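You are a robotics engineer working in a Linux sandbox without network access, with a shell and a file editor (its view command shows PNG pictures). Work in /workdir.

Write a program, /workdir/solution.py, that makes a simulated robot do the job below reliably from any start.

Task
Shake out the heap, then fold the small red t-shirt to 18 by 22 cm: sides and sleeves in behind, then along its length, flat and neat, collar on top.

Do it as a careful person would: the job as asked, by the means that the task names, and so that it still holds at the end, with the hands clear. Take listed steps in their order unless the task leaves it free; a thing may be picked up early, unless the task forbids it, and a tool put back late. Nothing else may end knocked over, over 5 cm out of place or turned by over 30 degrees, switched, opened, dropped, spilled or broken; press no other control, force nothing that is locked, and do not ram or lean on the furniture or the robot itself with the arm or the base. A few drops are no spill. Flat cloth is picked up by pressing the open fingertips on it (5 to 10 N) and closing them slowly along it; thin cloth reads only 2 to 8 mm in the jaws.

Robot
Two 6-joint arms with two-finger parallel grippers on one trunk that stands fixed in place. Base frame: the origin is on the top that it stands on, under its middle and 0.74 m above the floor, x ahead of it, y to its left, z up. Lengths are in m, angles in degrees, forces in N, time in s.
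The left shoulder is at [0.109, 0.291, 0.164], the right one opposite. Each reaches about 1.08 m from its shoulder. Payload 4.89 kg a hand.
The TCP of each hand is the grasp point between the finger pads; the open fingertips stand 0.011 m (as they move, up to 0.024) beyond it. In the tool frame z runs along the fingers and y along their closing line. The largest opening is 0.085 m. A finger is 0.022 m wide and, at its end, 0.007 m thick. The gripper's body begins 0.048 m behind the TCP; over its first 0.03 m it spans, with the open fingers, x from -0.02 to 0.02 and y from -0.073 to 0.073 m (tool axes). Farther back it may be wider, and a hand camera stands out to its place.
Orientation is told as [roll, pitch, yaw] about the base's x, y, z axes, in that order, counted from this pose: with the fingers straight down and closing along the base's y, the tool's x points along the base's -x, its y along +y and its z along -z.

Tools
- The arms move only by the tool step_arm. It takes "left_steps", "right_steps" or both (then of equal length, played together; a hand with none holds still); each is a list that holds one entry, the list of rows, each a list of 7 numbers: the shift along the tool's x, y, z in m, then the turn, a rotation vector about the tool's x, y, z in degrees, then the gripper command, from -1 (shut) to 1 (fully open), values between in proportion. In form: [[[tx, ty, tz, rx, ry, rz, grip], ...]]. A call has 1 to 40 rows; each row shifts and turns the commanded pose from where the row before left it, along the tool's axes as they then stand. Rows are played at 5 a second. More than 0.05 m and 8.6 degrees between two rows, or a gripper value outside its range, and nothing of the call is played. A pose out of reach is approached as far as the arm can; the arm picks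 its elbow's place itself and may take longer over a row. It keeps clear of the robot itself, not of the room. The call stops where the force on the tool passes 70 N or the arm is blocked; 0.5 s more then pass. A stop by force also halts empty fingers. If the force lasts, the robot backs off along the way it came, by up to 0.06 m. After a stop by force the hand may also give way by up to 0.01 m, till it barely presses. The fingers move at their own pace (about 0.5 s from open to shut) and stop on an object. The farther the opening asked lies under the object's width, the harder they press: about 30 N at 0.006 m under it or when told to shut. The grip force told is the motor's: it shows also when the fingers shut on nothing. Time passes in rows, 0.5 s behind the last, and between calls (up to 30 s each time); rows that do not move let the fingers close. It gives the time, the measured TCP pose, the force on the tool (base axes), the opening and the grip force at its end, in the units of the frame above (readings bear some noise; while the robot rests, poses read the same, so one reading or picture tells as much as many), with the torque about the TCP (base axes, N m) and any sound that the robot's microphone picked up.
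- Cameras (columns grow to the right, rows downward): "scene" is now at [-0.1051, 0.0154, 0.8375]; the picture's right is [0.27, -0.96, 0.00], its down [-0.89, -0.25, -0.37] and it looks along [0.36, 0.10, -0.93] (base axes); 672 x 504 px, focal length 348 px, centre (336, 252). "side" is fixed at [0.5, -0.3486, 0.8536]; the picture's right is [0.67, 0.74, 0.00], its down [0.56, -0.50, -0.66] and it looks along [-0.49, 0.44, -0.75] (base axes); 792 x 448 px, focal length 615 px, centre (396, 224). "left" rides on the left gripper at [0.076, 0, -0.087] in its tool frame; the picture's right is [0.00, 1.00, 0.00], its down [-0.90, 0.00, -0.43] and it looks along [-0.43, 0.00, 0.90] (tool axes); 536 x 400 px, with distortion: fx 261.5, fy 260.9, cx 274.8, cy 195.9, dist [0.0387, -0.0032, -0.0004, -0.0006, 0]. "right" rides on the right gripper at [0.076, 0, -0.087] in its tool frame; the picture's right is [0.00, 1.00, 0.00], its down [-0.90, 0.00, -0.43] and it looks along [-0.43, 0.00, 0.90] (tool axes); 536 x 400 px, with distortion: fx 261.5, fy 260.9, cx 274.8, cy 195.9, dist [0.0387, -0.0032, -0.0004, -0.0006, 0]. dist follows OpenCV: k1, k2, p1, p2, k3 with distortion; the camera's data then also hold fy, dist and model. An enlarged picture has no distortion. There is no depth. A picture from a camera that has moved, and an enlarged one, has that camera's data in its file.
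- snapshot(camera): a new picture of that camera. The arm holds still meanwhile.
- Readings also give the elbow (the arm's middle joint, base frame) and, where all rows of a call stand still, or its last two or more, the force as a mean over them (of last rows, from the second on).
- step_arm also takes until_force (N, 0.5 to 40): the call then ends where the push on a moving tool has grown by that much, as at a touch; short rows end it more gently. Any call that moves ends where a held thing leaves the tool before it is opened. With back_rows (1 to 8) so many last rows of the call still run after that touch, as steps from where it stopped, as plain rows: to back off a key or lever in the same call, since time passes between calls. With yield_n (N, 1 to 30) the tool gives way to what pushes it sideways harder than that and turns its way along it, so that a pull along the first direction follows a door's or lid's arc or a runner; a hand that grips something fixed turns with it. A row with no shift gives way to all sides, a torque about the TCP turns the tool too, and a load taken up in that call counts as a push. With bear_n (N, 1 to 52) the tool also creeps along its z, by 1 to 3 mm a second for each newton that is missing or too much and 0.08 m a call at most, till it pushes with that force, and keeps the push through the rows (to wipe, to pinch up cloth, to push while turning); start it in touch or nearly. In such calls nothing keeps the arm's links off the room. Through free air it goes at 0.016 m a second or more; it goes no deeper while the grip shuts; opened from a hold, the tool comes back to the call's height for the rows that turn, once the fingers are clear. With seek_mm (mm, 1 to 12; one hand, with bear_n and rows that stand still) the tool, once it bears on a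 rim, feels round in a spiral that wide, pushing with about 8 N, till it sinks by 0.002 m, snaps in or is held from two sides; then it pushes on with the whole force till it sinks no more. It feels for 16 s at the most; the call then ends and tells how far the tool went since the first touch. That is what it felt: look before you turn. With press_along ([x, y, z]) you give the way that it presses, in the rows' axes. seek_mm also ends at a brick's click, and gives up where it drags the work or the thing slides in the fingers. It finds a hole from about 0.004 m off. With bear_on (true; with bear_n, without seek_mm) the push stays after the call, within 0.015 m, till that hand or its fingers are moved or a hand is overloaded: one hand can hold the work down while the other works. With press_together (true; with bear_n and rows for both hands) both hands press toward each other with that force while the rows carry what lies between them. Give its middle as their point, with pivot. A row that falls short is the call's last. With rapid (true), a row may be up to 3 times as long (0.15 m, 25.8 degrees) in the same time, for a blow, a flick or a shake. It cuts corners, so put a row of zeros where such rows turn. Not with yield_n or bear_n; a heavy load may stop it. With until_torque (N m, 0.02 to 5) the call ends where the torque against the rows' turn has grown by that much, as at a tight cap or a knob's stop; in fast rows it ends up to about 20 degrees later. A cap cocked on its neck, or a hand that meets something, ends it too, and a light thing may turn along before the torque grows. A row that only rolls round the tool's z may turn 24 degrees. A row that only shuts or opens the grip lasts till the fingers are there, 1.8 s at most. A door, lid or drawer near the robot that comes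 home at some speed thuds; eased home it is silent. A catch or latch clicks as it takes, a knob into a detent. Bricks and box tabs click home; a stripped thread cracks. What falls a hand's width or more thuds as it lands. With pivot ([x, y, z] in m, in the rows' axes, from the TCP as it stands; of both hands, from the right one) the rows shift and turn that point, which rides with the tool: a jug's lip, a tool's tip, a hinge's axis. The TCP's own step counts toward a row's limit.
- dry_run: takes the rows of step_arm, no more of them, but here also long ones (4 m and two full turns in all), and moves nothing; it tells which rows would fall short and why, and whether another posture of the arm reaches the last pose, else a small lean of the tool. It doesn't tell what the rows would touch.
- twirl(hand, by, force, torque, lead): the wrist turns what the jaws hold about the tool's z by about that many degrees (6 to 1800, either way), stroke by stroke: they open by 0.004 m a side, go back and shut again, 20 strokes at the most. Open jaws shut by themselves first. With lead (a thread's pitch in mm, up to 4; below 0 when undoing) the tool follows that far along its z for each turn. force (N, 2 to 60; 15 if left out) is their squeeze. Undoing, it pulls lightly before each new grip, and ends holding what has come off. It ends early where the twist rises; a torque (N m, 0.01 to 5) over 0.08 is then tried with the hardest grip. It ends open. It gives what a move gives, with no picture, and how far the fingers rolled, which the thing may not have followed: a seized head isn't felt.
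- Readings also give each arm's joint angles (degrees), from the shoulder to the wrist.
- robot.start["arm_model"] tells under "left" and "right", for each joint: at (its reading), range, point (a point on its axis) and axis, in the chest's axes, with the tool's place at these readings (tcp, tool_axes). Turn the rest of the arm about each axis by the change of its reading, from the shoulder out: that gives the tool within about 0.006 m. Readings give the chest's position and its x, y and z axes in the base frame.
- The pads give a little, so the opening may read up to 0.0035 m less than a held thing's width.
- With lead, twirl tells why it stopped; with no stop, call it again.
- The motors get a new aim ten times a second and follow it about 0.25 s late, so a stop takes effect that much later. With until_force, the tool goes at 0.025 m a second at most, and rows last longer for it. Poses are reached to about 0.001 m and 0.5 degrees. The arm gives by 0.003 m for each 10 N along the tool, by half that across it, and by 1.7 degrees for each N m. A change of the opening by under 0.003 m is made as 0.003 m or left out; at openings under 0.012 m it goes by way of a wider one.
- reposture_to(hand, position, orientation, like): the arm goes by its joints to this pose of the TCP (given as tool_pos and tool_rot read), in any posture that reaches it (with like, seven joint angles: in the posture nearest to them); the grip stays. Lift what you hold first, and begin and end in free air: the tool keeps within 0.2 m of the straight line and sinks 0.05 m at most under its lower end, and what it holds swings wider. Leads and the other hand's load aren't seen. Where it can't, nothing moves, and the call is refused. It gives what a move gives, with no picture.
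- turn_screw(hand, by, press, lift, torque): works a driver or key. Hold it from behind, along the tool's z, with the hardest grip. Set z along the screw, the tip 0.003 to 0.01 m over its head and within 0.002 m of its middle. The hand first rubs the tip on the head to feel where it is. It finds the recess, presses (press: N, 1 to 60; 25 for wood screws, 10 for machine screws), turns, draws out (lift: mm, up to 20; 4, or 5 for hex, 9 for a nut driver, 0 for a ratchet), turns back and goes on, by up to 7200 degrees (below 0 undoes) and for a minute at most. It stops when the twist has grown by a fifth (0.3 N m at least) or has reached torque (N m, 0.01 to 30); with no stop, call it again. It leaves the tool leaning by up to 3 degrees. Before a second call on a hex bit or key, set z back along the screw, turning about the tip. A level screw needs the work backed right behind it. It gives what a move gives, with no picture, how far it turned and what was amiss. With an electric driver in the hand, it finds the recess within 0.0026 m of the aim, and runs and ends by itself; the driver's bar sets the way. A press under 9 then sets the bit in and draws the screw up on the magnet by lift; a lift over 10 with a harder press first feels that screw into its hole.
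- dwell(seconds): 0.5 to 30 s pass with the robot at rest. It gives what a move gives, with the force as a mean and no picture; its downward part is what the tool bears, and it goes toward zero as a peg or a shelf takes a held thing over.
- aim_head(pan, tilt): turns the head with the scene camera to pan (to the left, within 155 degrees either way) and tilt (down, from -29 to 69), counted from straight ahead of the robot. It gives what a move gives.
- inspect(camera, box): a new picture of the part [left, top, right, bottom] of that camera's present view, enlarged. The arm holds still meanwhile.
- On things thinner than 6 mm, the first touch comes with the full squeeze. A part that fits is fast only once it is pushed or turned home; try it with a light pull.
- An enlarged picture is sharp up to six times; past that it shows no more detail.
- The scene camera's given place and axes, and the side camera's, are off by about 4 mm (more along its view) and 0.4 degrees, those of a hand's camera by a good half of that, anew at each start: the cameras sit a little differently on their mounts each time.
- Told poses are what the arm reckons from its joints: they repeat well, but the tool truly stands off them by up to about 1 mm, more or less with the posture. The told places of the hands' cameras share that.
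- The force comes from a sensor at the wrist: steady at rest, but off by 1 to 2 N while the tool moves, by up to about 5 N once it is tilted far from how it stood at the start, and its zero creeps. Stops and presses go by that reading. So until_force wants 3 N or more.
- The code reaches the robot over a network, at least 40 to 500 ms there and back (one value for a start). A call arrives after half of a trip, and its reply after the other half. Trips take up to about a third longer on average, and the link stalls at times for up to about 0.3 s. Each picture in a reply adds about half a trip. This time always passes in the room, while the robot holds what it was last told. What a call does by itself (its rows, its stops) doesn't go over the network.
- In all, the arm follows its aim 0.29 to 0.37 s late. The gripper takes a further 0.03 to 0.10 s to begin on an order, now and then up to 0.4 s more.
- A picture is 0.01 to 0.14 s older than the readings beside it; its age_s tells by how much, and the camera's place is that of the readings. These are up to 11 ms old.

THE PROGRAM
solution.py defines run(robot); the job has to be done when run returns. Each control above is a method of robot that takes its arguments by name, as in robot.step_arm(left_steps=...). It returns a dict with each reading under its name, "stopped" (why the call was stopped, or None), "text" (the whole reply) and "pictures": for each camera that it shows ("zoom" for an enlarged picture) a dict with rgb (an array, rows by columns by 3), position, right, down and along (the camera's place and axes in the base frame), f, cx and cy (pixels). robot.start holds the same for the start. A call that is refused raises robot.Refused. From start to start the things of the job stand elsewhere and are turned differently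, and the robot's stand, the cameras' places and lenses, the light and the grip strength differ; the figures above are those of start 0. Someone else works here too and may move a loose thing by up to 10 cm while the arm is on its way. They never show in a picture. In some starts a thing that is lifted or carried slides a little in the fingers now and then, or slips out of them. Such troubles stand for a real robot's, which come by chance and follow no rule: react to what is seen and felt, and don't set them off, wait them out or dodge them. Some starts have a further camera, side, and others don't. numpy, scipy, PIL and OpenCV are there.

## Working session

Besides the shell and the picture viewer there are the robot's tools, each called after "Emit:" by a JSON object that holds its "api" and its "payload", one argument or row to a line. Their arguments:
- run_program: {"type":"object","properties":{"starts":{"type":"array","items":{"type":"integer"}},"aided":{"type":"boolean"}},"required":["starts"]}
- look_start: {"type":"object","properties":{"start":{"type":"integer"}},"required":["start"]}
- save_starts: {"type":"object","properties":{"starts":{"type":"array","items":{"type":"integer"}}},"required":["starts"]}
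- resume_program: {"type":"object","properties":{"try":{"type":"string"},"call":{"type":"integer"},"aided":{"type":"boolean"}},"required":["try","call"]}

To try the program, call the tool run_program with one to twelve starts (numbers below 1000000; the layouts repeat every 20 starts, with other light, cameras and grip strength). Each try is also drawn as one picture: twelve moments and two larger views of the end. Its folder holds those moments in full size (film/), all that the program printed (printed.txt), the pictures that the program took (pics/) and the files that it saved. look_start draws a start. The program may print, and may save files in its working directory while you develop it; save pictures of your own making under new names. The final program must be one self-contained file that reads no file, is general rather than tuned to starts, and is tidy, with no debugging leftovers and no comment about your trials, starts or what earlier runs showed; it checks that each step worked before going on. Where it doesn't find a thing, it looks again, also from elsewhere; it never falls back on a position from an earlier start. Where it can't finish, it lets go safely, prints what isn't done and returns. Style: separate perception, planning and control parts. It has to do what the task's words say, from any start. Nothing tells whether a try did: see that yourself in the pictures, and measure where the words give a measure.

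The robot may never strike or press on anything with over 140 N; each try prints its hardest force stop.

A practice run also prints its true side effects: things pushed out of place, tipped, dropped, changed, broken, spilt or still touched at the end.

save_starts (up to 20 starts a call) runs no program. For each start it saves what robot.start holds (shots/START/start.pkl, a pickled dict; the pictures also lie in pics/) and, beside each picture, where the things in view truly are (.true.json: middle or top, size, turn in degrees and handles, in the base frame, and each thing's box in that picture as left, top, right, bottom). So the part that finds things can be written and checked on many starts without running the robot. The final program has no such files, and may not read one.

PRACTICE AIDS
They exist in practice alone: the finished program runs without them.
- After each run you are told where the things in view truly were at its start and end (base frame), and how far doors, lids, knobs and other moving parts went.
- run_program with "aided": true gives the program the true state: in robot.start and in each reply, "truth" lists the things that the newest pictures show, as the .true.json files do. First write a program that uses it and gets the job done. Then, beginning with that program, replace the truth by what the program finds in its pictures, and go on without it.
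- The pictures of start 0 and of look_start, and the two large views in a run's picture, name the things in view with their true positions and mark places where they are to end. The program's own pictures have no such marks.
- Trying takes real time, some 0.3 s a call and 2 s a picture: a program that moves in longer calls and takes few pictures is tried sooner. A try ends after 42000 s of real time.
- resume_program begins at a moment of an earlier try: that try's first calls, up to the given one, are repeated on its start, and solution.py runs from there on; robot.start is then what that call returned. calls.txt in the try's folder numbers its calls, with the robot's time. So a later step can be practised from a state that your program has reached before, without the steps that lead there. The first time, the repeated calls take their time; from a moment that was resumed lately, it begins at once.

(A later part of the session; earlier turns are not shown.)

```bash
cd /workdir; cat dev/v18.py; for s in 49 50 52 55; do echo "=== $s"; grep -v TRUTH runs/023_start$s/log.txt | cut -c1-170 | head -120; done
```

```text
# dev: forced drops and restarts
EVENT = [None]
def variant(i):
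    global MOST_LIFTS
    MOST_LIFTS = 9
    # (pinch number, call after it, share of its rows, hands) or ("restart", folds done)
    # calls after a lift's pinch: 1 settle, 2 lift, 3 stretch, 4 shake, 5 lay; after a fold's: 2, 3 arch
    EVENT[0] = {44: (2, 4, 0.5, "r"), 45: (2, 5, 0.7, "l"), 46: (2, 2, 0.6, "l"), 47: (1, 4, 0.5, "l"), 48: (2, 4, 0.5, "lr"), 49: (1, 2, 0.5, "r"),
                50: ("fold", 3, 3, 0.4, "l"), 51: ("fold", 1, 3, 0.3, "r"), 52: ("fold", 2, 3, 0.3, "l"), 53: ("fold", 3, 3, 0.2, "lr"),
                54: ("restart", 3), 55: (2, 5, 0.3, "r")}.get(i, (2, 4, 0.5, "r"))
    print("variant", i, EVENT[0])
_get = Tap.__getattr__
COUNT = {"pinch": 0, "after": 0, "folds": 0}
def _getattr(s, name):
    call = _get(s, name)
    if name != "step_arm": return call
    def step(**kw):
        e = EVENT[0]
        if kw.get("bear_n") == 6: COUNT["pinch"] += 1; COUNT["after"] = 0
        else: COUNT["after"] += 1
        if e and e[0] == "fold":
            if not (COUNT.get("folding") and e[1:3] == (COUNT["folds"] + 1, COUNT["after"]) and COUNT["pinch"] > COUNT["folding"]): return call(**kw)
            e = e[1:]
        elif not e or e[:2] != (COUNT["pinch"], COUNT["after"]): return call(**kw)
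        EVENT[0] = None; print("FORCED DROP")
        for h in HANDS:
            rows = kw[h + "_steps"][0]; rows = rows[:max(1, round(e[2] * len(rows)))]
            kw[h + "_steps"] = [rows + [[0] * 6 + [-0.2 if h[0] in e[3] else -1]] * 4 + [[0] * 6 + [-1]] * 2]
        r = call(**kw); r["stopped"] = "what was held has left the tool"; return r
    return step
Tap.__getattr__ = _getattr
_fold = Job.fold
def fold(s, choose, body):
    COUNT["folding"] = COUNT["pinch"]
    r = _fold(s, choose, body); COUNT["folds"] += 1
    if EVENT[0] == ("restart", COUNT["folds"]): EVENT[0] = None; raise Setback("FORCED RESTART")
    return r
Job.fold = fold
_wrap("creased_share", lambda r, *a: round(float(r), 4))
_reopen = Arms.reopen
def reopen(s, hands, opening):
    print("REPINCH", hands, s.widths); _reopen(s, hands, opening)
Arms.reopen = reopen
_check = Job.check_packet
def check_packet(s, body):
    _check(s, body)
    c = s.outline.centre
    s.cameras.enlarged([[*(c + [a, b]), 0] for a in (-.15, .15) for b in (-.17, .17)])
Job.check_packet = check_packet
=== 49
variant 49 (1, 2, 0.5, 'r')
#1 aim_head  {'pan': 0, 'tilt': 58} real 4 clock 1.2 
#2 snapshot  {'camera': 'scene'} real 3 clock None 
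#3 step_arm 8 {} real 9 clock 4.0 
      l [0.4493, 0.4103, 0.2446] [0.0, 0.1, -0.1] F [0.0, -0.1, 0.3] w 0.0851 0.2
      r [0.4495, -0.2999, 0.2438] [0.1, 0.0, -0.1] F [0.3, 0.1, 0.0] w 0.0851 0.1
#4 inspect  {'camera': 'scene', 'box': [220, 209, 426, 364]} real 2 clock None 
shirt     [0.18  0.005] [0.757 0.654] len 0.152 area 0.0294 [[0.007, 0.087], [0.007, 0.087]]
plan_pinch ([[0.1829, 0.153], [0.2895, -0.0344]], [[0.0, 0.0, 87.0], [0.0, 0.0, -59.0]], 'end', [[0.322, 0.159, 0.352], [0.361, -0.053, 0.352]], [[0.4, 0.158], [0.4, -0.0
#5 step_arm 15 {} real 18 clock 8.8 
      l [0.1824, 0.1537, 0.1151] [0.2, 0.0, 86.7] F [0.4, -0.7, 0.4] w 0.0403 0.2
      r [0.2894, -0.0339, 0.1153] [0.1, 0.1, -59.3] F [0.2, -0.2, -0.1] w 0.04 0.1
#6 snapshot  {'camera': 'left'} real 3 clock None 
#7 snapshot  {'camera': 'right'} real 3 clock None 
cloth_shift ([0.0, 0.002], 0.898) cpu 0.0
#8 step_arm 3 {} real 24 clock 10.8 
      l [0.1834, 0.1552, 0.0493] [0.2, 0.0, 86.6] F [0.2, 0.6, -0.2] w 0.0403 0.1
      r [0.2898, -0.033, 0.0496] [0.1, 0.1, -59.2] F [0.4, 0.1, 0.5] w 0.04 0.0
#9 step_arm 6 {'until_force': 4} real 108 clock 13.0 stopped in row 6 (right hand): the force on the tool changed by as much as was asked; the commanded pose now lies on 
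      l [0.1831, 0.1547, 0.0247] [0.2, 0.1, 86.7] F [0.2, -0.1, -0.7] w 0.0403 0.0
      r [0.2906, -0.0314, 0.026] [0.3, 0.2, -59.2] F [-0.8, -0.4, 3.1] w 0.04 0.0
#10 step_arm 6 {'bear_n': 6} real 182 clock 16.4 
      l [0.1826, 0.1546, 0.0255] [0.0, 0.0, 86.8] F [0.5, -0.2, 1.6] w 0.0038 24.7
      r [0.291, -0.0316, 0.0274] [0.2, 0.2, -59.4] F [1.4, 1.0, 5.8] w 0.0035 25.1
#11 step_arm 1 {} real 73 clock 17.4 
      l [0.183, 0.1542, 0.025] [-0.1, 0.1, 86.8] F [-6.8, 5.5, 34.5] w 0.0035 24.6
      r [0.291, -0.0316, 0.0272] [0.3, 0.3, -59.4] F [1.5, 1.7, 7.6] w 0.0035 25.2
FORCED DROP
#12 step_arm 14 {} real 279 clock 21.5 
      l [0.2744, 0.1615, 0.2849] [0.2, 0.2, 73.9] F [-0.1, 0.3, 0.2] w 0.0038 24.9
      r [0.3365, -0.047, 0.2763] [-0.1, 0.3, -72.1] F [0.2, 0.2, -0.2] w 0.0 20.2
Trying again: what was held has left the tool
#13 step_arm 11 {} real 123 clock 24.6 
      l [0.3497, 0.051, 0.0653] [0.2, 0.2, 73.9] F [0.4, 0.0, 0.2] w 0.0038 25.1
      r [0.4496, -0.3004, 0.2457] [0.2, 0.0, -72.1] F [0.2, 0.6, -0.3] w 0.0 19.9
#14 step_arm 2 {} real 89 clock 26.0 
      l [0.35, 0.0511, 0.0647] [0.2, 0.2, 73.9] F [0.1, -0.1, 0.3] w 0.04 0.2
      r [0.4496, -0.3003, 0.2457] [0.2, -0.1, -72.1] F [0.2, 0.5, -0.3] w 0.04 0.1
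#15 step_arm 14 {} real 87 clock 29.6 
      l [0.4496, 0.4095, 0.2462] [0.0, -0.1, 73.8] F [-0.3, -0.1, 0.4] w 0.04 0.1
      r [0.4499, -0.3007, 0.2447] [0.2, -0.1, -72.1] F [0.3, -0.2, 0.4] w 0.04 0.0
#16 inspect  {'camera': 'scene', 'box': [220, 209, 426, 364]} real 2 clock None 
shirt     [ 0.232 -0.004] [0.894 0.447] len 0.171 area 0.0334 [[0.001, 0.078], [0.001, 0.078]]
plan_pinch ([[0.2858, 0.1444], [0.3102, -0.0733]], [[0.0, 0.0, 88.0], [0.0, 0.0, -84.0]], 'end', [[0.356, 0.154, 0.339], [0.365, -0.065, 0.339]], [[0.4, 0.16], [0.4, -0.0
#17 step_arm 11 {} real 11 clock 33.2 
      l [0.2857, 0.144, 0.1131] [-0.3, -0.1, 88.2] F [0.3, 0.5, 0.0] w 0.04 0.1
      r [0.3109, -0.0729, 0.1134] [0.2, -0.1, -83.7] F [0.1, 0.4, 0.6] w 0.04 0.1
#18 snapshot  {'camera': 'left'} real 1 clock None 
#19 snapshot  {'camera': 'right'} real 2 clock None 
cloth_shift ([0.002, 0.002], 0.916) cpu 0.0
#20 step_arm 3 {} real 21 clock 35.2 
      l [0.2878, 0.1472, 0.0505] [-0.2, -0.1, 88.2] F [-0.2, 0.2, 0.0] w 0.04 0.1
      r [0.3122, -0.0718, 0.0496] [0.2, 0.0, -83.6] F [-0.3, 0.1, 0.2] w 0.04 0.0
#21 step_arm 6 {'until_force': 4} real 98 clock 37.3 stopped in row 6 (left hand): the force on the tool changed by as much as was asked; the commanded pose now lies on t
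      l [0.2885, 0.1461, 0.0268] [-0.1, 0.1, 88.2] F [-0.5, 0.4, 3.2] w 0.04 0.1
      r [0.3128, -0.0707, 0.0276] [0.4, 0.0, -83.6] F [-0.2, 0.0, 2.4] w 0.04 0.0
#22 step_arm 6 {'bear_n': 6} real 244 clock 40.8 
      l [0.2887, 0.1461, 0.0277] [-0.1, -0.1, 88.0] F [-1.3, -0.1, 6.1] w 0.0048 24.2
      r [0.3134, -0.0708, 0.0285] [0.5, 0.0, -84.1] F [2.0, -0.5, 5.8] w 0.0045 25.2
#23 step_arm 1 {} real 89 clock 41.8 
      l [0.2887, 0.1461, 0.0277] [-0.1, -0.1, 88.0] F [-1.4, -0.2, 5.8] w 0.0048 25.1
      r [0.3134, -0.0708, 0.0285] [0.5, 0.0, -84.1] F [1.8, -0.5, 5.6] w 0.0045 24.7
#24 step_arm 15 {} real 287 clock 45.7 
      l [0.3984, 0.1608, 0.546] [-0.3, -0.2, 82.1] F [0.2, -0.6, -0.5] w 0.0045 25.1
      r [0.3987, -0.0567, 0.5447] [0.3, 0.0, -90.2] F [-0.4, -0.1, -0.3] w 0.0045 25.1
#25 step_arm 33 {'until_force': 3} real 222 clock 49.0 stopped in row 13 (right hand): the force on the tool changed by as much as was asked; the commanded pose now lies 
      l [0.3988, 0.2123, 0.5461] [-0.4, -0.1, 82.2] F [0.2, -2.6, -0.6] w 0.0045 24.7
      r [0.3989, -0.1083, 0.5444] [0.4, -0.3, -90.2] F [0.2, 2.0, -0.4] w 0.0045 24.7
#26 step_arm 10 {'rapid': True} real 163 clock 51.9 
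      l [0.3986, 0.2083, 0.5463] [-0.4, -0.2, 81.7] F [-0.1, -1.4, -0.8] w 0.0045 25.1
      r [0.3988, -0.1042, 0.5449] [0.4, -0.3, -90.2] F [0.0, 0.8, -0.3] w 0.0045 25.0
#27 inspect  {'camera': 'scene', 'box': [167, 131, 457, 261]} real 16 clock None 
hanging_length (np.float64(0.175), 'span', np.float64(0.313)) cpu 0.0
lay_path ([[0.528, 0.197, 0.007], [0.528, -0.117, 0.007]], [[0.0, 0.0, 82.0], [6.0, -0.0, -90.0]], 'ymax', np.float64(0.052), 'lean', np.float64(22.0)) cpu 0.0
#28 step_arm 22 {} real 379 clock 57.4 
      l [0.5297, 0.1967, 0.0331] [-0.2, -0.1, 81.8] F [-1.6, -1.3, 2.7] w 0.0045 25.4
      r [0.5267, -0.1176, 0.033] [6.0, -0.5, -90.5] F [-1.4, 2.7, 2.6] w 0.0038 24.9
#29 step_arm 2 {} real 82 clock 58.9 
      l [0.5296, 0.198, 0.0322] [-0.2, -0.1, 81.8] F [-0.1, -0.1, -0.5] w 0.0157 0.0
      r [0.5271, -0.1186, 0.0321] [6.1, -0.5, -90.5] F [-0.1, 0.4, 0.4] w 0.016 0.0
#30 step_arm 5 {} real 79 clock 60.7 
      l [0.5279, 0.1961, 0.0312] [-0.2, -0.1, 81.8] F [0.3, -0.1, 0.0] w 0.0304 0.0
      r [0.5259, -0.1154, 0.0322] [6.1, -0.5, -90.5] F [-0.2, 0.2, -0.2] w 0.0301 0.2
#31 step_arm 12 {} real 68 clock 64.0 
      l [0.4493, 0.4091, 0.2449] [-0.2, 0.0, 81.8] F [0.0, 0.9, -0.2] w 0.0304 0.0
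      r [0.4484, -0.2998, 0.2445] [0.5, -0.1, -90.3] F [-0.4, 0.2, 0.2] w 0.0301 0.2
#32 inspect  {'camera': 'scene', 'box': [220, 209, 426, 364]} real 3 clock None 
shirt     [0.594 0.048] [-0.999  0.045] len 0.232 area 0.0481 [[0.2, 0.012], [0.201, -0.068]]
  DBG first row 0 of 19 L slack roll -0.06 [[0.379, 0.092, 0.09], [0.527, -0.124, 0.09]] [[0.0, 0.0, 169.0], [0.0, 0.0, -76.0]]
  DBG last row 2 of 19 L slack roll -0.018 [[0.379, 0.092, 0.0], [0.527, -0.124, 0.0]] [[0.0, -22.0, 143.0], [0.0, -6.0, -74.0]]
  DBG first row 0 of 19 L slack roll -0.06 [[0.379, 0.092, 0.09], [0.527, -0.124, 0.09]] [[0.0, 0.0, 169.0], [0.0, 0.0, 104.0]]
  DBG last row 2 of 19 L slack roll -0.018 [[0.379, 0.092, 0.0], [0.527, -0.124, 0.0]] [[0.0, -21.0, 143.0], [0.0, 7.0, 104.0]]
plan_pinch ([[0.3786, 0.0924], [0.527, -0.1245]], [[0.0, 0.0, -11.0], [0.0, -9.0, -76.0]], 'end', [[0.391, 0.155, 0.352], [0.447, -0.102, 0.352]], [[0.4, 0.181], [0.4, -0
#33 step_arm 16 {} real 16 clock 68.9 
      l [0.3785, 0.0935, 0.1134] [0.3, -0.3, -11.1] F [-0.2, -0.8, -0.4] w 0.0403 0.0
      r [0.5258, -0.1216, 0.1145] [3.0, -6.7, -75.9] F [-0.4, 0.2, 0.1] w 0.04 0.0
#34 snapshot  {'camera': 'left'} real 2 clock None 
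#35 snapshot  {'camera': 'right'} real 2 clock None 
cloth_shift ([0.003, 0.004], 0.917) cpu 0.0
#36 step_arm 3 {} real 6 clock 71.0 
      l [0.3822, 0.0963, 0.0491] [0.2, -0.3, -11.0] F [-0.5, 0.4, 0.2] w 0.0403 0.2
      r [0.5292, -0.1171, 0.0489] [0.4, -8.7, -76.1] F [0.0, 0.3, -0.4] w 0.04 0.0
#37 step_arm 6 {'until_force': 4} real 51 clock 73.2 stopped in row 6 (right hand): the force on the tool changed by as much as was asked; the commanded pose now lies on 
      l [0.3817, 0.0964, 0.0244] [0.3, -0.4, -11.0] F [0.3, -0.3, 1.4] w 0.0403 0.3
      r [0.5289, -0.1173, 0.0239] [0.4, -8.6, -76.1] F [-0.4, 0.3, 1.5] w 0.0403 0.3
#38 step_arm 6 {'bear_n': 6} real 139 clock 76.6 
      l [0.3826, 0.0963, 0.0261] [0.5, -0.3, -10.9] F [1.5, 0.0, 5.7] w 0.0038 16.3
      r [0.5291, -0.1167, 0.0257] [0.0, -8.6, -75.9] F [-4.2, -0.5, 6.0] w 0.0058 16.0
#39 step_arm 1 {} real 49 clock 77.7 
      l [0.3826, 0.0963, 0.0261] [0.5, -0.3, -10.9] F [1.3, 0.2, 5.7] w 0.0038 15.5
      r [0.5291, -0.1167, 0.0257] [0.0, -8.6, -75.9] F [-4.2, -0.5, 6.1] w 0.0058 16.6
#40 step_arm 16 {} real 192 clock 81.7 
      l [0.4004, 0.1843, 0.5447] [0.3, 0.1, -45.3] F [-0.1, -0.3, -0.3] w 0.0035 15.8
      r [0.4006, -0.0759, 0.5434] [0.2, -0.3, -110.4] F [-0.1, 0.1, -0.6] w 0.0058 15.5
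#41 step_arm 28 {'until_force': 3} real 98 clock 83.5 stopped in row 5 (left hand): the force on the tool changed by as much as was asked; the commanded pose now lies on 
      l [0.4007, 0.1974, 0.5443] [0.1, 0.0, -45.3] F [1.0, -3.3, -0.3] w 0.0035 16.1
      r [0.4009, -0.0902, 0.5437] [0.3, -0.2, -110.4] F [0.3, 3.0, -0.2] w 0.0058 15.5
#42 step_arm 10 {'rapid': True} real 132 clock 86.4 
      l [0.4006, 0.194, 0.544] [0.2, 0.0, -45.3] F [-0.2, -2.1, -1.1] w 0.0035 15.9
      r [0.4005, -0.0868, 0.544] [0.3, -0.2, -110.4] F [0.0, 1.6, -0.7] w 0.0058 15.1
=== 50
variant 50 ('fold', 3, 3, 0.4, 'l')
#1 aim_head  {'pan': 0, 'tilt': 58} real 4 clock 1.3 
#2 snapshot  {'camera': 'scene'} real 2 clock None 
#3 step_arm 9 {} real 8 clock 4.5 
      l [0.4497, 0.4105, 0.2447] [0.0, 0.0, -0.1] F [0.2, -0.1, 0.6] w 0.0852 0.0
      r [0.4496, -0.3001, 0.2447] [0.1, 0.0, -0.1] F [-0.2, 0.2, 0.9] w 0.0852 0.0
#4 inspect  {'camera': 'scene', 'box': [192, 185, 448, 392]} real 2 clock None 
shirt     [0.245 0.014] [0.714 0.7  ] len 0.181 area 0.0326 [[0.038, 0.113], [0.038, 0.113]]
plan_pinch ([[0.2301, 0.1583], [0.3447, -0.0292]], [[0.0, 0.0, -60.0], [0.0, 0.0, 88.0]], 'end', [[0.338, 0.163, 0.352], [0.381, -0.053, 0.352]], [[0.4, 0.16], [0.4, -0.0
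#5 step_arm 15 {} real 15 clock 9.3 
      l [0.2299, 0.1585, 0.1149] [-0.1, 0.1, -60.1] F [0.0, 0.5, 1.0] w 0.0405 0.1
      r [0.3451, -0.0289, 0.114] [0.1, 0.1, 87.6] F [0.1, 0.4, 1.0] w 0.0399 0.0
#6 snapshot  {'camera': 'left'} real 3 clock None 
#7 snapshot  {'camera': 'right'} real 2 clock None 
cloth_shift ([-0.003, -0.003], 0.868) cpu 0.0
#8 step_arm 3 {} real 13 clock 11.6 
      l [0.2274, 0.1552, 0.0499] [-0.1, 0.2, -60.1] F [0.8, 0.7, 0.8] w 0.0405 0.1
      r [0.3414, -0.0314, 0.0505] [0.1, 0.1, 87.6] F [0.4, -0.2, 1.2] w 0.0399 0.0
#9 step_arm 6 {'until_force': 4} real 92 clock 13.8 stopped in row 6 (left hand): the force on the tool changed by as much as was asked; the commanded pose now lies on th
      l [0.2281, 0.1549, 0.025] [-0.1, 0.0, -60.1] F [0.2, 0.9, 2.0] w 0.0405 0.3
      r [0.3426, -0.032, 0.0246] [0.2, 0.0, 87.6] F [0.5, 0.1, 2.1] w 0.0399 0.7
#10 step_arm 6 {'bear_n': 6} real 482 clock 22.1 
      l [0.2285, 0.1547, 0.0263] [0.0, -0.2, -60.2] F [-0.1, 0.1, 4.5] w 0.0033 38.6
      r [0.3419, -0.0318, 0.0258] [0.1, -0.2, 87.6] F [-0.7, -0.7, 5.5] w 0.0033 38.6
#11 step_arm 1 {} real 54 clock 23.1 
      l [0.2285, 0.1547, 0.0263] [0.0, -0.2, -60.2] F [0.0, 0.0, 4.7] w 0.0033 38.7
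      r [0.3419, -0.0318, 0.0258] [0.1, -0.2, 87.6] F [-0.8, -0.7, 5.5] w 0.0033 38.5
#12 step_arm 16 {} real 224 clock 27.2 
      l [0.3955, 0.1582, 0.5454] [0.0, -0.1, -91.2] F [0.2, 0.4, -0.8] w 0.0033 38.7
      r [0.3967, -0.0644, 0.5449] [0.1, 0.2, 56.4] F [-0.1, 0.0, -0.5] w 0.0027 38.2
#13 step_arm 32 {'until_force': 3} real 284 clock 34.0 stopped in row 30 (left hand): the force on the tool changed by as much as was asked; the commanded pose now lies o
      l [0.3944, 0.2987, 0.5444] [-0.1, -0.2, -91.2] F [1.2, -1.4, 0.2] w 0.0033 38.7
      r [0.3985, -0.204, 0.5443] [0.1, 0.2, 56.5] F [0.1, 2.8, -0.2] w 0.0027 38.5
#14 step_arm 10 {'rapid': True} real 143 clock 36.9 
      l [0.3937, 0.2946, 0.5449] [0.1, 0.1, -91.6] F [-0.3, -1.4, -0.3] w 0.0033 39.1
      r [0.3983, -0.2002, 0.5445] [0.0, 0.1, 56.0] F [0.3, 1.6, -0.5] w 0.0027 38.6
#15 inspect  {'camera': 'scene', 'box': [125, 101, 486, 263]} real 11 clock None 
hanging_length (np.float64(0.288), 'span', np.float64(0.495)) cpu 0.0
lay_path ([[0.53, 0.288, 0.007], [0.53, -0.208, 0.007]], [[-0.0, 0.0, -92.0], [1.0, 3.0, 56.0]], 'ymax', np.float64(0.047), 'lean', np.float64(18.0)) cpu 0.0
#16 step_arm 23 {} real 278 clock 42.8 
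      l [0.5302, 0.2881, 0.0319] [0.0, 0.2, -92.1] F [-0.5, -1.1, 0.8] w 0.0033 38.5
      r [0.5313, -0.2059, 0.0315] [1.0, 2.5, 55.6] F [-0.5, 0.9, -0.1] w 0.0027 38.5
< truncated lines 215-346 >
...0.33, 0.199], [0.221, -0.287]]
  DBG first row 25 of 39 R slack roll -0.153 [[0.516, 0.34, 0.45], [0.196, 0.34, 0.45]] [[0.0, 0.0, -181.0], [0.0, 0.0, -181.0]]
  DBG last row 25 of 39 R slack roll -0.068 [[0.516, 0.34, 0.45], [0.196, 0.34, 0.45]] [[-20.0, -17.0, -176.0], [-45.0, -60.0, -150.0]]
  DBG first row 25 of 39 R slack roll -0.153 [[0.516, 0.34, 0.45], [0.196, 0.34, 0.45]] [[0.0, 0.0, -1.0], [0.0, 0.0, -181.0]]
  DBG last row 25 of 39 R slack roll -0.07 [[0.516, 0.34, 0.45], [0.196, 0.34, 0.45]] [[-8.0, 17.0, -1.0], [-45.0, -58.0, -150.0]]
plan_pinch ([[0.2767, 0.16], [0.3064, -0.1288]], [[0.0, -0.0, 95.0], [0.0, 0.0, 95.0]], 'end', [[0.516, -0.056, 0.096], [0.196, -0.056, 0.096]], [[0.516, -0.205], [0.196,
#21 step_arm 30 {} real 28 clock 49.2 
      l [0.277, 0.1597, 0.1141] [0.1, 0.0, 95.1] F [0.1, 1.1, 0.3] w 0.04 0.1
      r [0.3072, -0.129, 0.1138] [-0.2, 0.0, 94.6] F [0.1, 0.0, 0.9] w 0.0403 0.1
#22 snapshot  {'camera': 'left'} real 2 clock None 
#23 snapshot  {'camera': 'right'} real 2 clock None 
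cloth_shift ([-0.004, 0.001], 0.957) cpu 0.0
#24 step_arm 3 {} real 15 clock 50.9 
      l [0.273, 0.1612, 0.0394] [0.1, 0.0, 95.0] F [1.0, 1.2, 0.0] w 0.04 0.0
      r [0.3022, -0.1279, 0.04] [-0.1, 0.0, 95.1] F [1.4, -0.4, 0.3] w 0.0403 0.1
#25 step_arm 4 {'until_force': 4} real 62 clock 52.6 stopped in row 4 (left hand): the force on the tool changed by as much as was asked; the commanded pose now lies on t
      l [0.2734, 0.1612, 0.0245] [0.0, 0.0, 95.0] F [-0.7, 1.3, 2.3] w 0.04 0.1
      r [0.3026, -0.1273, 0.0252] [-0.2, 0.0, 95.1] F [0.2, -1.0, 2.6] w 0.0403 0.2
#26 step_arm 6 {'bear_n': 6} real 381 clock 60.3 
      l [0.2732, 0.1609, 0.0262] [-0.1, 0.0, 95.2] F [0.6, 1.0, 6.0] w 0.0031 31.7
      r [0.3032, -0.1275, 0.0266] [-0.1, 0.0, 95.1] F [1.4, -0.1, 5.8] w 0.0036 12.5
#27 step_arm 1 {} real 41 clock 61.2 
      l [0.2732, 0.1609, 0.0262] [-0.1, 0.0, 95.2] F [0.6, 1.1, 6.1] w 0.0031 31.9
      r [0.3032, -0.1275, 0.0266] [-0.1, 0.0, 95.1] F [1.5, 0.0, 5.6] w 0.0036 13.1
#28 step_arm 15 {} real 163 clock 64.9 
      l [0.3956, 0.1964, 0.544] [0.2, -1.5, 89.6] F [-0.3, 0.5, -0.6] w 0.0031 31.5
      r [0.3961, -0.0952, 0.5435] [1.1, -0.2, 89.1] F [0.3, 0.1, 0.5] w 0.0031 12.0
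#29 step_arm 7 {'until_force': 3} real 77 clock 66.6 stopped in row 6 (right hand): the force on the tool changed by as much as was asked; the commanded pose now lies on 
      l [0.3958, 0.2119, 0.5439] [0.1, -1.5, 89.6] F [0.5, -1.2, 0.0] w 0.0031 31.7
      r [0.3963, -0.1101, 0.5437] [1.2, 0.1, 89.2] F [0.9, 2.4, 0.2] w 0.0031 12.7
#30 step_arm 10 {'rapid': True} real 99 clock 69.4 
      l [0.3954, 0.2076, 0.5445] [0.2, -1.5, 89.2] F [-0.3, -0.3, -0.6] w 0.0031 31.7
      r [0.3959, -0.1063, 0.5436] [1.0, 0.1, 89.1] F [0.8, 0.9, -0.1] w 0.0031 12.2
#31 inspect  {'camera': 'scene', 'box': [154, 120, 466, 261]} real 5 clock None 
hanging_length (np.float64(0.413), 'span', np.float64(0.315)) cpu 0.0
lay_path ([[0.513, -0.16, 0.007], [0.199, -0.16, 0.007]], [[-1.0, -0.0, -1.0], [-1.0, 4.0, -1.0]], 'ymax', np.float64(0.34), 'lean', np.float64(16.0)) cpu 0.0
#32 step_arm 37 {} real 321 clock 77.9 
      l [0.5143, -0.1589, 0.0322] [-1.1, -0.4, -0.5] F [-0.7, 1.1, 0.7] w 0.0031 31.3
      r [0.2007, -0.1587, 0.0322] [-0.5, 3.7, -1.1] F [1.5, 0.4, 0.7] w 0.0031 12.3
#33 step_arm 2 {} real 51 clock 79.2 
      l [0.5145, -0.1588, 0.0316] [-1.2, -0.4, -0.5] F [0.5, 0.6, -0.1] w 0.016 0.1
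      r [0.2008, -0.1587, 0.0322] [-0.5, 4.2, -1.1] F [0.1, 0.1, -0.1] w 0.0165 0.1
#34 step_arm 5 {} real 52 clock 80.9 
      l [0.5135, -0.2025, 0.0314] [-5.1, -1.3, -0.4] F [0.3, 0.9, 0.0] w 0.03 0.2
      r [0.2031, -0.2062, 0.0307] [1.4, 10.4, -1.1] F [1.2, 0.2, 0.5] w 0.0305 0.1
#35 step_arm 21 {} real 38 clock 85.8 
      l [0.4473, 0.41, 0.2447] [0.0, 0.1, -0.7] F [0.0, 0.5, 0.5] w 0.03 0.1
      r [0.4501, -0.3007, 0.2449] [-0.1, 0.1, -1.0] F [-0.4, -0.5, 0.5] w 0.0305 0.1
#36 inspect  {'camera': 'scene', 'box': [212, 203, 433, 372]} real 2 clock None 
front_seam 0.0113 cpu 0.0
shirt hem open down smooth [ 0.361 -0.2  ] [0.026 1.   ] len 0.440 area 0.1449 [[0.329, 0.241], [0.331, -0.219]]
plan_pinch ([[0.1482, 0.1326], [0.5684, 0.1215]], [[0.0, 0.0, 88.0], [0.0, 0.0, -92.0]], 'end', [[0.148, 0.133, 0.0], [0.568, 0.121, 0.0]], [[0.147, 0.123], [0.589, 0.11]
#37 step_arm 16 {} real 15 clock 90.3 
      l [0.1493, 0.1323, 0.1153] [0.1, -0.1, 88.9] F [0.0, 0.4, 0.8] w 0.0 25.1
      r [0.5691, 0.1213, 0.1164] [0.2, -0.1, -91.7] F [0.3, 0.7, 0.8] w 0.0 23.2
#38 snapshot  {'camera': 'left'} real 1 clock None 
#39 snapshot  {'camera': 'right'} real 1 clock None 
cloth_shift ([-0.005, 0.001], 0.953) cpu 0.0
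#40 step_arm 3 {} real 10 clock 92.0 
      l [0.1434, 0.1334, 0.0501] [0.1, -0.1, 88.8] F [0.2, -0.1, 0.2] w 0.0 25.0
      r [0.5637, 0.1219, 0.0491] [0.2, -0.1, -91.6] F [1.9, -0.7, 0.2] w 0.0 23.8
#41 step_arm 6 {'until_force': 4} real 52 clock 94.0 stopped in row 6 (right hand): the force on the tool changed by as much as was asked; the commanded pose now lies on 
      l [0.1435, 0.1332, 0.0273] [0.1, 0.0, 88.8] F [-1.1, 0.4, 1.4] w 0.0 25.3
      r [0.5642, 0.1235, 0.0292] [0.2, -0.1, -91.6] F [0.2, -0.6, 2.8] w 0.0 23.0
#42 step_arm 6 {'bear_n': 4} real 61 clock 95.9 
      l [0.1426, 0.1239, 0.0267] [0.0, -0.1, 88.8] F [0.5, 1.5, 3.2] w 0.0 25.4
      r [0.5839, 0.1109, 0.0289] [0.1, 0.0, -91.6] F [-1.3, 0.2, 3.5] w 0.0 23.6
#43 step_arm 17 {} real 36 clock 100.0 
=== 55
variant 55 (2, 5, 0.3, 'r')
#1 aim_head  {'pan': 0, 'tilt': 58} real 5 clock 1.3 
#2 snapshot  {'camera': 'scene'} real 2 clock None 
#3 step_arm 8 {} real 9 clock 3.9 
      l [0.4498, 0.41, 0.2447] [-0.1, 0.1, 0.0] F [-0.1, -0.4, 0.1] w 0.0853 0.1
      r [0.4494, -0.3004, 0.2453] [0.1, 0.0, 0.0] F [0.0, -0.1, 0.2] w 0.0853 0.0
#4 inspect  {'camera': 'scene', 'box': [176, 188, 461, 406]} real 2 clock None 
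shirt     [0.201 0.019] [0.698 0.716] len 0.175 area 0.0314 [[0.039, 0.11], [0.039, 0.11]]
plan_pinch ([[0.1864, 0.1617], [0.3003, -0.0218]], [[0.0, 0.0, -59.0], [0.0, 0.0, 88.0]], 'end', [[0.323, 0.163, 0.352], [0.365, -0.049, 0.352]], [[0.4, 0.158], [0.4, -0.
#5 step_arm 15 {} real 17 clock 8.4 
      l [0.1861, 0.1613, 0.115] [-0.3, 0.0, -58.4] F [0.0, -0.2, 0.0] w 0.0403 0.1
      r [0.3008, -0.0213, 0.1146] [0.3, 0.2, 88.3] F [-0.3, -0.2, 0.2] w 0.0403 0.1
#6 snapshot  {'camera': 'left'} real 3 clock None 
#7 snapshot  {'camera': 'right'} real 2 clock None 
cloth_shift ([-0.013, -0.006], 0.952) cpu 0.0
#8 step_arm 3 {} real 8 clock 10.0 
      l [0.1735, 0.1558, 0.0497] [0.0, 0.1, -58.4] F [-0.1, -0.5, 0.4] w 0.0403 0.0
      r [0.2872, -0.0276, 0.0506] [0.2, 0.1, 88.2] F [0.2, 0.0, 0.2] w 0.0403 0.0
#9 step_arm 6 {'until_force': 4} real 81 clock 12.1 stopped in row 6 (left hand): the force on the tool changed by as much as was asked; the commanded pose now lies on th
      l [0.1735, 0.1557, 0.0246] [-0.1, -0.1, -58.5] F [-0.4, -0.1, 3.5] w 0.0389 0.4
      r [0.2875, -0.0273, 0.0241] [0.3, 0.1, 88.2] F [-0.1, 0.0, 2.3] w 0.0407 0.5
#10 step_arm 6 {'bear_n': 6} real 133 clock 15.1 
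      l [0.1738, 0.1557, 0.0259] [0.1, -0.4, -58.6] F [0.8, -0.1, 5.8] w 0.0036 15.3
      r [0.2877, -0.0276, 0.0256] [0.0, -0.3, 88.3] F [-0.8, -1.3, 5.4] w 0.0047 16.9
#11 step_arm 1 {} real 55 clock 16.0 
      l [0.1738, 0.1557, 0.026] [0.1, -0.4, -58.6] F [1.0, -0.3, 4.6] w 0.0036 15.4
      r [0.2876, -0.0276, 0.0256] [0.0, -0.3, 88.3] F [-0.8, -1.1, 5.4] w 0.0047 17.2
#12 step_arm 16 {} real 289 clock 19.9 
      l [0.3871, 0.1534, 0.544] [-0.2, -0.2, -90.1] F [-0.2, -0.6, -0.6] w 0.0036 15.3
      r [0.387, -0.0652, 0.5442] [-0.1, 0.0, 56.7] F [-0.2, -0.1, -0.7] w 0.0047 16.6
#13 step_arm 33 {'until_force': 3} real 334 clock 26.8 stopped in row 31 (left hand): the force on the tool changed by as much as was asked; the commanded pose now lies o
      l [0.3879, 0.2939, 0.5444] [0.0, 0.1, -90.3] F [0.5, -2.5, -0.5] w 0.0036 15.1
      r [0.3865, -0.2063, 0.5444] [-0.1, -0.2, 56.7] F [-0.4, 2.2, 0.0] w 0.0047 17.1
#14 step_arm 10 {'rapid': True} real 130 clock 29.5 
      l [0.3878, 0.2901, 0.5442] [0.0, 0.1, -90.3] F [0.1, -2.1, -0.4] w 0.0036 14.9
      r [0.3869, -0.2023, 0.5437] [-0.1, -0.1, 56.7] F [0.0, 1.3, -0.5] w 0.0047 17.3
#15 inspect  {'camera': 'scene', 'box': [102, 83, 503, 264]} real 7 clock None 
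hanging_length (np.float64(0.279), 'span', np.float64(0.493)) cpu 0.0
lay_path ([[0.53, 0.286, 0.007], [0.53, -0.206, 0.007]], [[-0.0, 0.0, -90.0], [-4.0, 3.0, 57.0]], 'ymax', np.float64(0.044), 'lean', np.float64(15.0)) cpu 0.0
#16 step_arm 22 {} real 249 clock 34.8 
      l [0.5295, 0.2863, 0.0316] [-0.1, 0.0, -90.3] F [-0.6, -1.9, 0.8] w 0.0036 15.5
      r [0.5285, -0.2046, 0.0324] [-3.7, 2.9, 56.9] F [-0.6, 1.4, 0.6] w 0.0047 17.1
#17 step_arm 2 {} real 57 clock 36.1 
      l [0.5294, 0.2863, 0.0315] [0.0, 0.0, -90.3] F [-0.5, -0.5, 0.3] w 0.0166 0.1
      r [0.5283, -0.2046, 0.0324] [-4.1, 2.7, 56.9] F [-0.5, 0.4, 0.4] w 0.0158 0.1
#18 step_arm 5 {} real 35 clock 37.9 
      l [0.5299, 0.2865, 0.0315] [0.0, 0.0, -90.3] F [-0.2, -0.4, 0.1] w 0.0302 0.2
      r [0.5296, -0.2043, 0.0315] [-4.1, 2.7, 56.8] F [-0.3, 0.2, 0.6] w 0.0299 0.0
#19 step_arm 10 {} real 22 clock 40.6 
      l [0.4501, 0.4098, 0.2453] [-0.1, -0.1, -90.3] F [-0.1, -0.2, 0.3] w 0.0302 0.1
      r [0.45, -0.3001, 0.2445] [0.1, 0.1, 56.8] F [-0.2, -0.1, 0.0] w 0.0299 0.2
#20 inspect  {'camera': 'scene', 'box': [176, 188, 461, 406]} real 2 clock None 
shirt hem    [0.287 0.023] [0.967 0.253] len 0.334 area 0.1025 [[0.33, 0.201], [0.211, -0.282]]
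  DBG first row 25 of 39 R slack roll -0.15 [[0.52, 0.34, 0.45], [0.2, 0.34, 0.45]] [[0.0, 0.0, -180.0], [0.0, 0.0, -180.0]]
  DBG last row 25 of 39 R slack roll -0.069 [[0.52, 0.34, 0.45], [0.2, 0.34, 0.45]] [[-20.0, -18.0, -175.0], [-47.0, -53.0, -148.0]]
  DBG first row 25 of 39 R slack roll -0.15 [[0.52, 0.34, 0.45], [0.2, 0.34, 0.45]] [[0.0, 0.0, 0.0], [0.0, 0.0, -180.0]]
  DBG last row 25 of 39 R slack roll -0.069 [[0.52, 0.34, 0.45], [0.2, 0.34, 0.45]] [[-7.0, 17.0, 0.0], [-46.0, -57.0, -149.0]]
plan_pinch ([[0.289, 0.1659], [0.3233, -0.1173]], [[0.0, -0.0, 97.0], [0.0, 0.0, 97.0]], 'end', [[0.52, -0.056, 0.096], [0.2, -0.056, 0.096]], [[0.52, -0.205], [0.2, -0.2
#21 step_arm 30 {} real 27 clock 48.3 
      l [0.2892, 0.165, 0.1144] [-0.1, 0.0, 97.5] F [-0.2, -0.3, 0.4] w 0.0403 0.1
      r [0.3232, -0.1179, 0.114] [0.0, 0.1, 97.2] F [0.0, 0.2, 0.0] w 0.04 0.1
#22 snapshot  {'camera': 'left'} real 3 clock None 
#23 snapshot  {'camera': 'right'} real 2 clock None 
cloth_shift ([-0.014, -0.008], 0.941) cpu 0.0
#24 step_arm 3 {} real 12 clock 50.1 
      l [0.2754, 0.1582, 0.0397] [-0.1, 0.0, 97.4] F [0.3, -0.2, 0.3] w 0.0403 0.1
      r [0.3099, -0.1245, 0.04] [0.0, 0.1, 97.2] F [0.2, 0.4, 0.0] w 0.04 0.1
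#25 step_arm 4 {'until_force': 4} real 61 clock 51.8 stopped in row 4 (right hand): the force on the tool changed by as much as was asked; the commanded pose now lies on 
      l [0.2748, 0.158, 0.0248] [-0.2, 0.0, 97.4] F [0.2, -0.4, 0.9] w 0.0403 0.0
      r [0.3092, -0.1246, 0.0244] [-0.2, 0.1, 97.2] F [-0.5, 0.0, 2.4] w 0.04 0.0
#26 step_arm 6 {'bear_n': 6} real 363 clock 59.5 
      l [0.2759, 0.1573, 0.026] [0.0, 0.2, 97.5] F [0.5, -1.6, 5.3] w 0.004 6.0
      r [0.3094, -0.1245, 0.026] [-0.2, 0.0, 97.1] F [1.3, -0.1, 5.6] w 0.004 6.6
#27 step_arm 1 {} real 41 clock 60.5 
      l [0.2759, 0.1573, 0.026] [0.0, 0.2, 97.5] F [0.5, -1.5, 5.4] w 0.004 5.1
      r [0.3094, -0.1245, 0.026] [-0.2, 0.0, 97.1] F [1.4, 0.0, 5.3] w 0.004 6.6
#28 step_arm 15 {} real 138 clock 64.2 
      l [0.3856, 0.1856, 0.5448] [0.4, -1.4, 90.4] F [-0.1, -1.0, -0.8] w 0.0036 5.0
      r [0.3866, -0.1019, 0.5439] [1.5, 0.1, 90.4] F [0.1, 0.5, -0.7] w 0.0036 6.3
#29 step_arm 8 {'until_force': 3} real 71 clock 66.1 stopped in row 6 (right hand): the force on the tool changed by as much as was asked; the commanded pose now lies on 
      l [0.3856, 0.2037, 0.5441] [0.5, -1.3, 90.5] F [0.1, -2.7, -0.2] w 0.0036 5.1
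      r [0.3869, -0.1198, 0.5432] [1.6, 0.0, 90.3] F [0.4, 2.3, -0.3] w 0.0036 6.4
#30 step_arm 10 {'rapid': True} real 112 clock 68.9 
      l [0.3852, 0.2001, 0.5446] [0.4, -1.4, 90.5] F [-0.1, -1.9, -0.9] w 0.0036 5.3
      r [0.3866, -0.1161, 0.5433] [1.4, 0.0, 90.4] F [0.7, 1.9, -0.4] w 0.0036 6.3
#31 inspect  {'camera': 'scene', 'box': [102, 83, 503, 264]} real 4 clock None 
hanging_length (np.float64(0.403), 'span', np.float64(0.317)) cpu 0.0
lay_path ([[0.519, -0.16, 0.007], [0.201, -0.16, 0.007]], [[-2.0, -0.0, 0.0], [-3.0, 8.0, 0.0]], 'ymax', np.float64(0.34), 'lean', np.float64(16.0)) cpu 0.1
FORCED DROP
#32 step_arm 17 {} real 156 clock 73.6 
      l [0.5074, 0.3212, 0.4956] [1.7, -1.1, 28.6] F [-0.1, -0.7, -0.5] w 0.0036 5.2
      r [0.2281, 0.1711, 0.4969] [1.0, -0.1, 28.3] F [0.4, 0.1, 0.1] w 0.0 16.8
Trying again: what was held has left the tool
#33 step_arm 21 {} real 189 clock 78.8 
      l [0.3507, 0.0494, 0.0651] [1.8, -1.1, 28.6] F [0.2, -0.3, 0.4] w 0.0036 4.8
      r [0.4513, -0.299, 0.2441] [-0.4, 0.4, 28.4] F [0.0, 0.1, 0.6] w 0.0 17.0
#34 step_arm 2 {} real 50 clock 80.3 
      l [0.3508, 0.0495, 0.0652] [1.7, -1.1, 28.6] F [0.2, -0.2, 0.4] w 0.0396 0.1
      r [0.4513, -0.2988, 0.2445] [-0.4, 0.4, 28.4] F [-0.2, 0.0, 0.1] w 0.04 0.2
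#35 step_arm 14 {} real 13 clock 83.8 
      l [0.45, 0.4102, 0.2454] [0.0, 0.0, 28.5] F [-0.1, -0.5, 0.2] w 0.0396 0.1
      r [0.45, -0.2995, 0.2441] [0.0, -0.1, 28.4] F [0.3, 0.2, 0.2] w 0.04 0.0
#36 inspect  {'camera': 'scene', 'box': [176, 188, 461, 406]} real 2 clock None 
shirt     [0.512 0.151] [-0.792  0.61 ] len 0.181 area 0.0496 [[0.092, 0.187], [0.092, 0.187]]
plan_pinch ([[0.5187, 0.3779], [0.3429, 0.0487]], [[0.0, 0.0, 76.0], [0.0, 0.0, 47.0]], 'end', [[0.441, 0.289, 0.363], [0.38, -0.08, 0.363]], [[0.4, 0.237], [0.4, -0.137]
#37 step_arm 12 {} real 11 clock 87.5 
      l [0.5193, 0.3779, 0.1146] [0.1, -0.2, 75.9] F [0.4, -0.6, 0.6] w 0.0396 0.0
      r [0.3419, 0.048, 0.1154] [-0.4, -0.1, 47.6] F [0.4, 0.5, 0.6] w 0.04 0.0
#38 snapshot  {'camera': 'left'} real 1 clock None 
#39 snapshot  {'camera': 'right'} real 1 clock None 
cloth_shift ([-0.02, -0.011], 0.86) cpu 0.0
#40 step_arm 3 {} real 18 clock 89.1 
      l [0.4989, 0.3661, 0.0497] [0.1, -0.2, 75.8] F [0.0, -0.3, 0.6] w 0.0396 0.0
      r [0.3227, 0.0373, 0.0492] [-0.3, -0.1, 47.6] F [0.2, 0.1, 0.4] w 0.04 0.0
#41 step_arm 6 {'until_force': 4} real 71 clock 91.2 stopped in row 6 (left hand): the force on the tool changed by as much as was asked; the commanded pose now lies on t
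      l [0.4992, 0.367, 0.0252] [0.2, -0.2, 75.8] F [-0.4, -0.5, 2.2] w 0.04 0.4
      r [0.324, 0.0381, 0.0253] [-0.4, -0.2, 47.6] F [0.1, -0.3, 1.8] w 0.04 0.2
#42 step_arm 6 {'bear_n': 6} real 131 clock 94.3 
      l [0.4992, 0.367, 0.0268] [-0.2, -0.2, 75.7] F [-1.1, 0.1, 5.5] w 0.0036 21.0
      r [0.3243, 0.0386, 0.0264] [-0.2, -0.5, 47.4] F [1.7, -1.1, 6.9] w 0.0047 21.0
```

```bash
cd /workdir; cat dev/stage.py; cat dev/finals.py; cat dev/dbg.py | head -80; ls runs | tail -30
```

```text
import sys,glob,re; sys.path.insert(0,'/workdir/dev')
from util import *
# stage.py run starts pattern idx cols res box : top views of the looks whose log line matches the pattern
run,starts,pat,idx,cols=sys.argv[1:6]; res=float(sys.argv[6]); box=eval(sys.argv[7]); ims=[]
for s in starts.split(','):
    d=f'/workdir/runs/{run}_start{s}'; fs=sorted(glob.glob(d+'/pics/*zoom.png')); n=-1; hits=[]
    for l in open(d+'/log.txt'):
        if re.match(r'#\d+ inspect',l): n+=1
        if re.match(pat,l): hits.append(n)
    for i in (range(len(hits)) if idx=='all' else map(int,idx.split(','))):
        if not -len(hits)<=i<len(hits): ims.append(np.zeros((10,10,3),np.uint8)); continue
        f=fs[hits[i]]; im=top(load(f[:-4]),*box,res,0.004)
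        g=im.astype(float); m=((g[...,1]<0.56*g[...,2])&(g[...,1]-g[...,0]<0.27*(g[...,2]-g[...,0]))&(g[...,2]>35))
        im=np.clip(im*(180/np.median(g[...,2][m])),0,255).astype(np.uint8)
        for x in np.arange(0.1,0.65,0.05):
            for y in np.arange(-0.25,0.4,0.05): cv2.circle(im,(int((box[3]-y)/res),int((box[1]-x)/res)),1,(255,255,255),-1)
        cv2.putText(im,f'{s}:{f.split("/")[-1][:3]}',(5,20),0,0.6,(0,255,0),2); ims.append(im)
h,w=max(i.shape[0] for i in ims),max(i.shape[1] for i in ims)
cv2.imwrite('/workdir/dev/v.jpg',grid(ims,int(cols),(w,h)),[1,90])
import sys,glob,ast,re; sys.path.insert(0,'/workdir/dev')
from S import *; import util
ims=[]
for run in sys.argv[1].split(','):
  for d in sorted(glob.glob(f'/workdir/runs/{run}_start*'),key=lambda d:int(d.split('start')[-1])):
    fs=sorted(glob.glob(d+'/pics/*zoom.png'),key=lambda f:int(f.split('/')[-1].split('_')[0]))
    try: L=open(d+'/log.txt').read()
    except: L=open(d+'/printed.txt').read()
    if 'packet' not in L and 'folded to' not in L: continue
    p=util.load(fs[-1][:-4])
    try: o=red_outline(p,Grid((0,-0.5),(0.7,0.5),0.002))
    except Setback: continue
    c=o.centre; res=float(sys.argv[3]) if len(sys.argv)>3 else 0.001
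    g=Grid(c-[0.13,0.15],c+[0.13-res/2,0.15-res/2],res,origin=(0,0,0.02))
    im=g.draw(p)[::-1,::-1,::-1].copy()
    im=np.clip(im*(200/np.percentile(im[...,2][im[...,2]>1.8*im[...,1].astype(float)],95)),0,255).astype(np.uint8)
    cv2.putText(im,d.split('/')[-1].replace('_start','/'),(3,16),0,0.55,(255,255,255),2); ims.append(im)
cv2.imwrite('/workdir/dev/v.jpg',util.grid(ims,int(sys.argv[2])),[1,92])

def cnames():
    L=LINKS; n=[]
    n+=[f"{h} slack {k}" for h in "LR" for k in ("radius","near","reach","bend","roll")]
    n+=[f"{h} self {k}" for h in "LR" for k in L[5:]]
    n+=[f"{h} mast {k}" for h in "LR" for k in L[2:]]
    n+=[f"arm-arm L {k}" for k in L[1:]]
    n+=[f"{h} far {k} {e}" for h in "LR" for k in L[1:] for e in (0,1)]
    n+=[f"{h} rightwall {k} {e}" for h in "LR" for k in L[1:] for e in (0,1)]
    n+=[f"{h} thing {k} {e}" for h in "LR" for e in (0,1) for k in L[5:]]
    n+=[f"{h} table {k} {e}" for h in "LR" for e in (0,1) for k in L[5:-1]]
    return n
_relax=relax; _cl=clearances; _last=[None]
def clearances(states, room):
    c=_cl(states, room)
    if len(c)==_last[0]: _last.append((states,c))
    return c
def relax(path, give, room, **k):
    _last[:]=[len(path)]
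    try: return _relax(path, give, room, **k)
    except Setback:
        for tag,(s,c) in (("first",_last[1]),("last",_last[-1])):
            r,k=np.unravel_index(c.argmin(),c.shape)
            print("  DBG",tag,"row",r,"of",len(path),cnames()[k],round(c[r,k],3),s[r,:,:3].round(3).tolist(),np.degrees(s[r,:,3:]).round().tolist())
        raise
018_start29
018_start30
018_start31
019_start27
020_start27
021_start27
022_start32
022_start33
022_start34
022_start35
022_start36
022_start37
022_start38
022_start39
022_start40
022_start41
022_start42
022_start43
023_start44
023_start45
023_start46
023_start47
023_start48
023_start49
023_start50
023_start51
023_start52
023_start53
023_start54
023_start55
```

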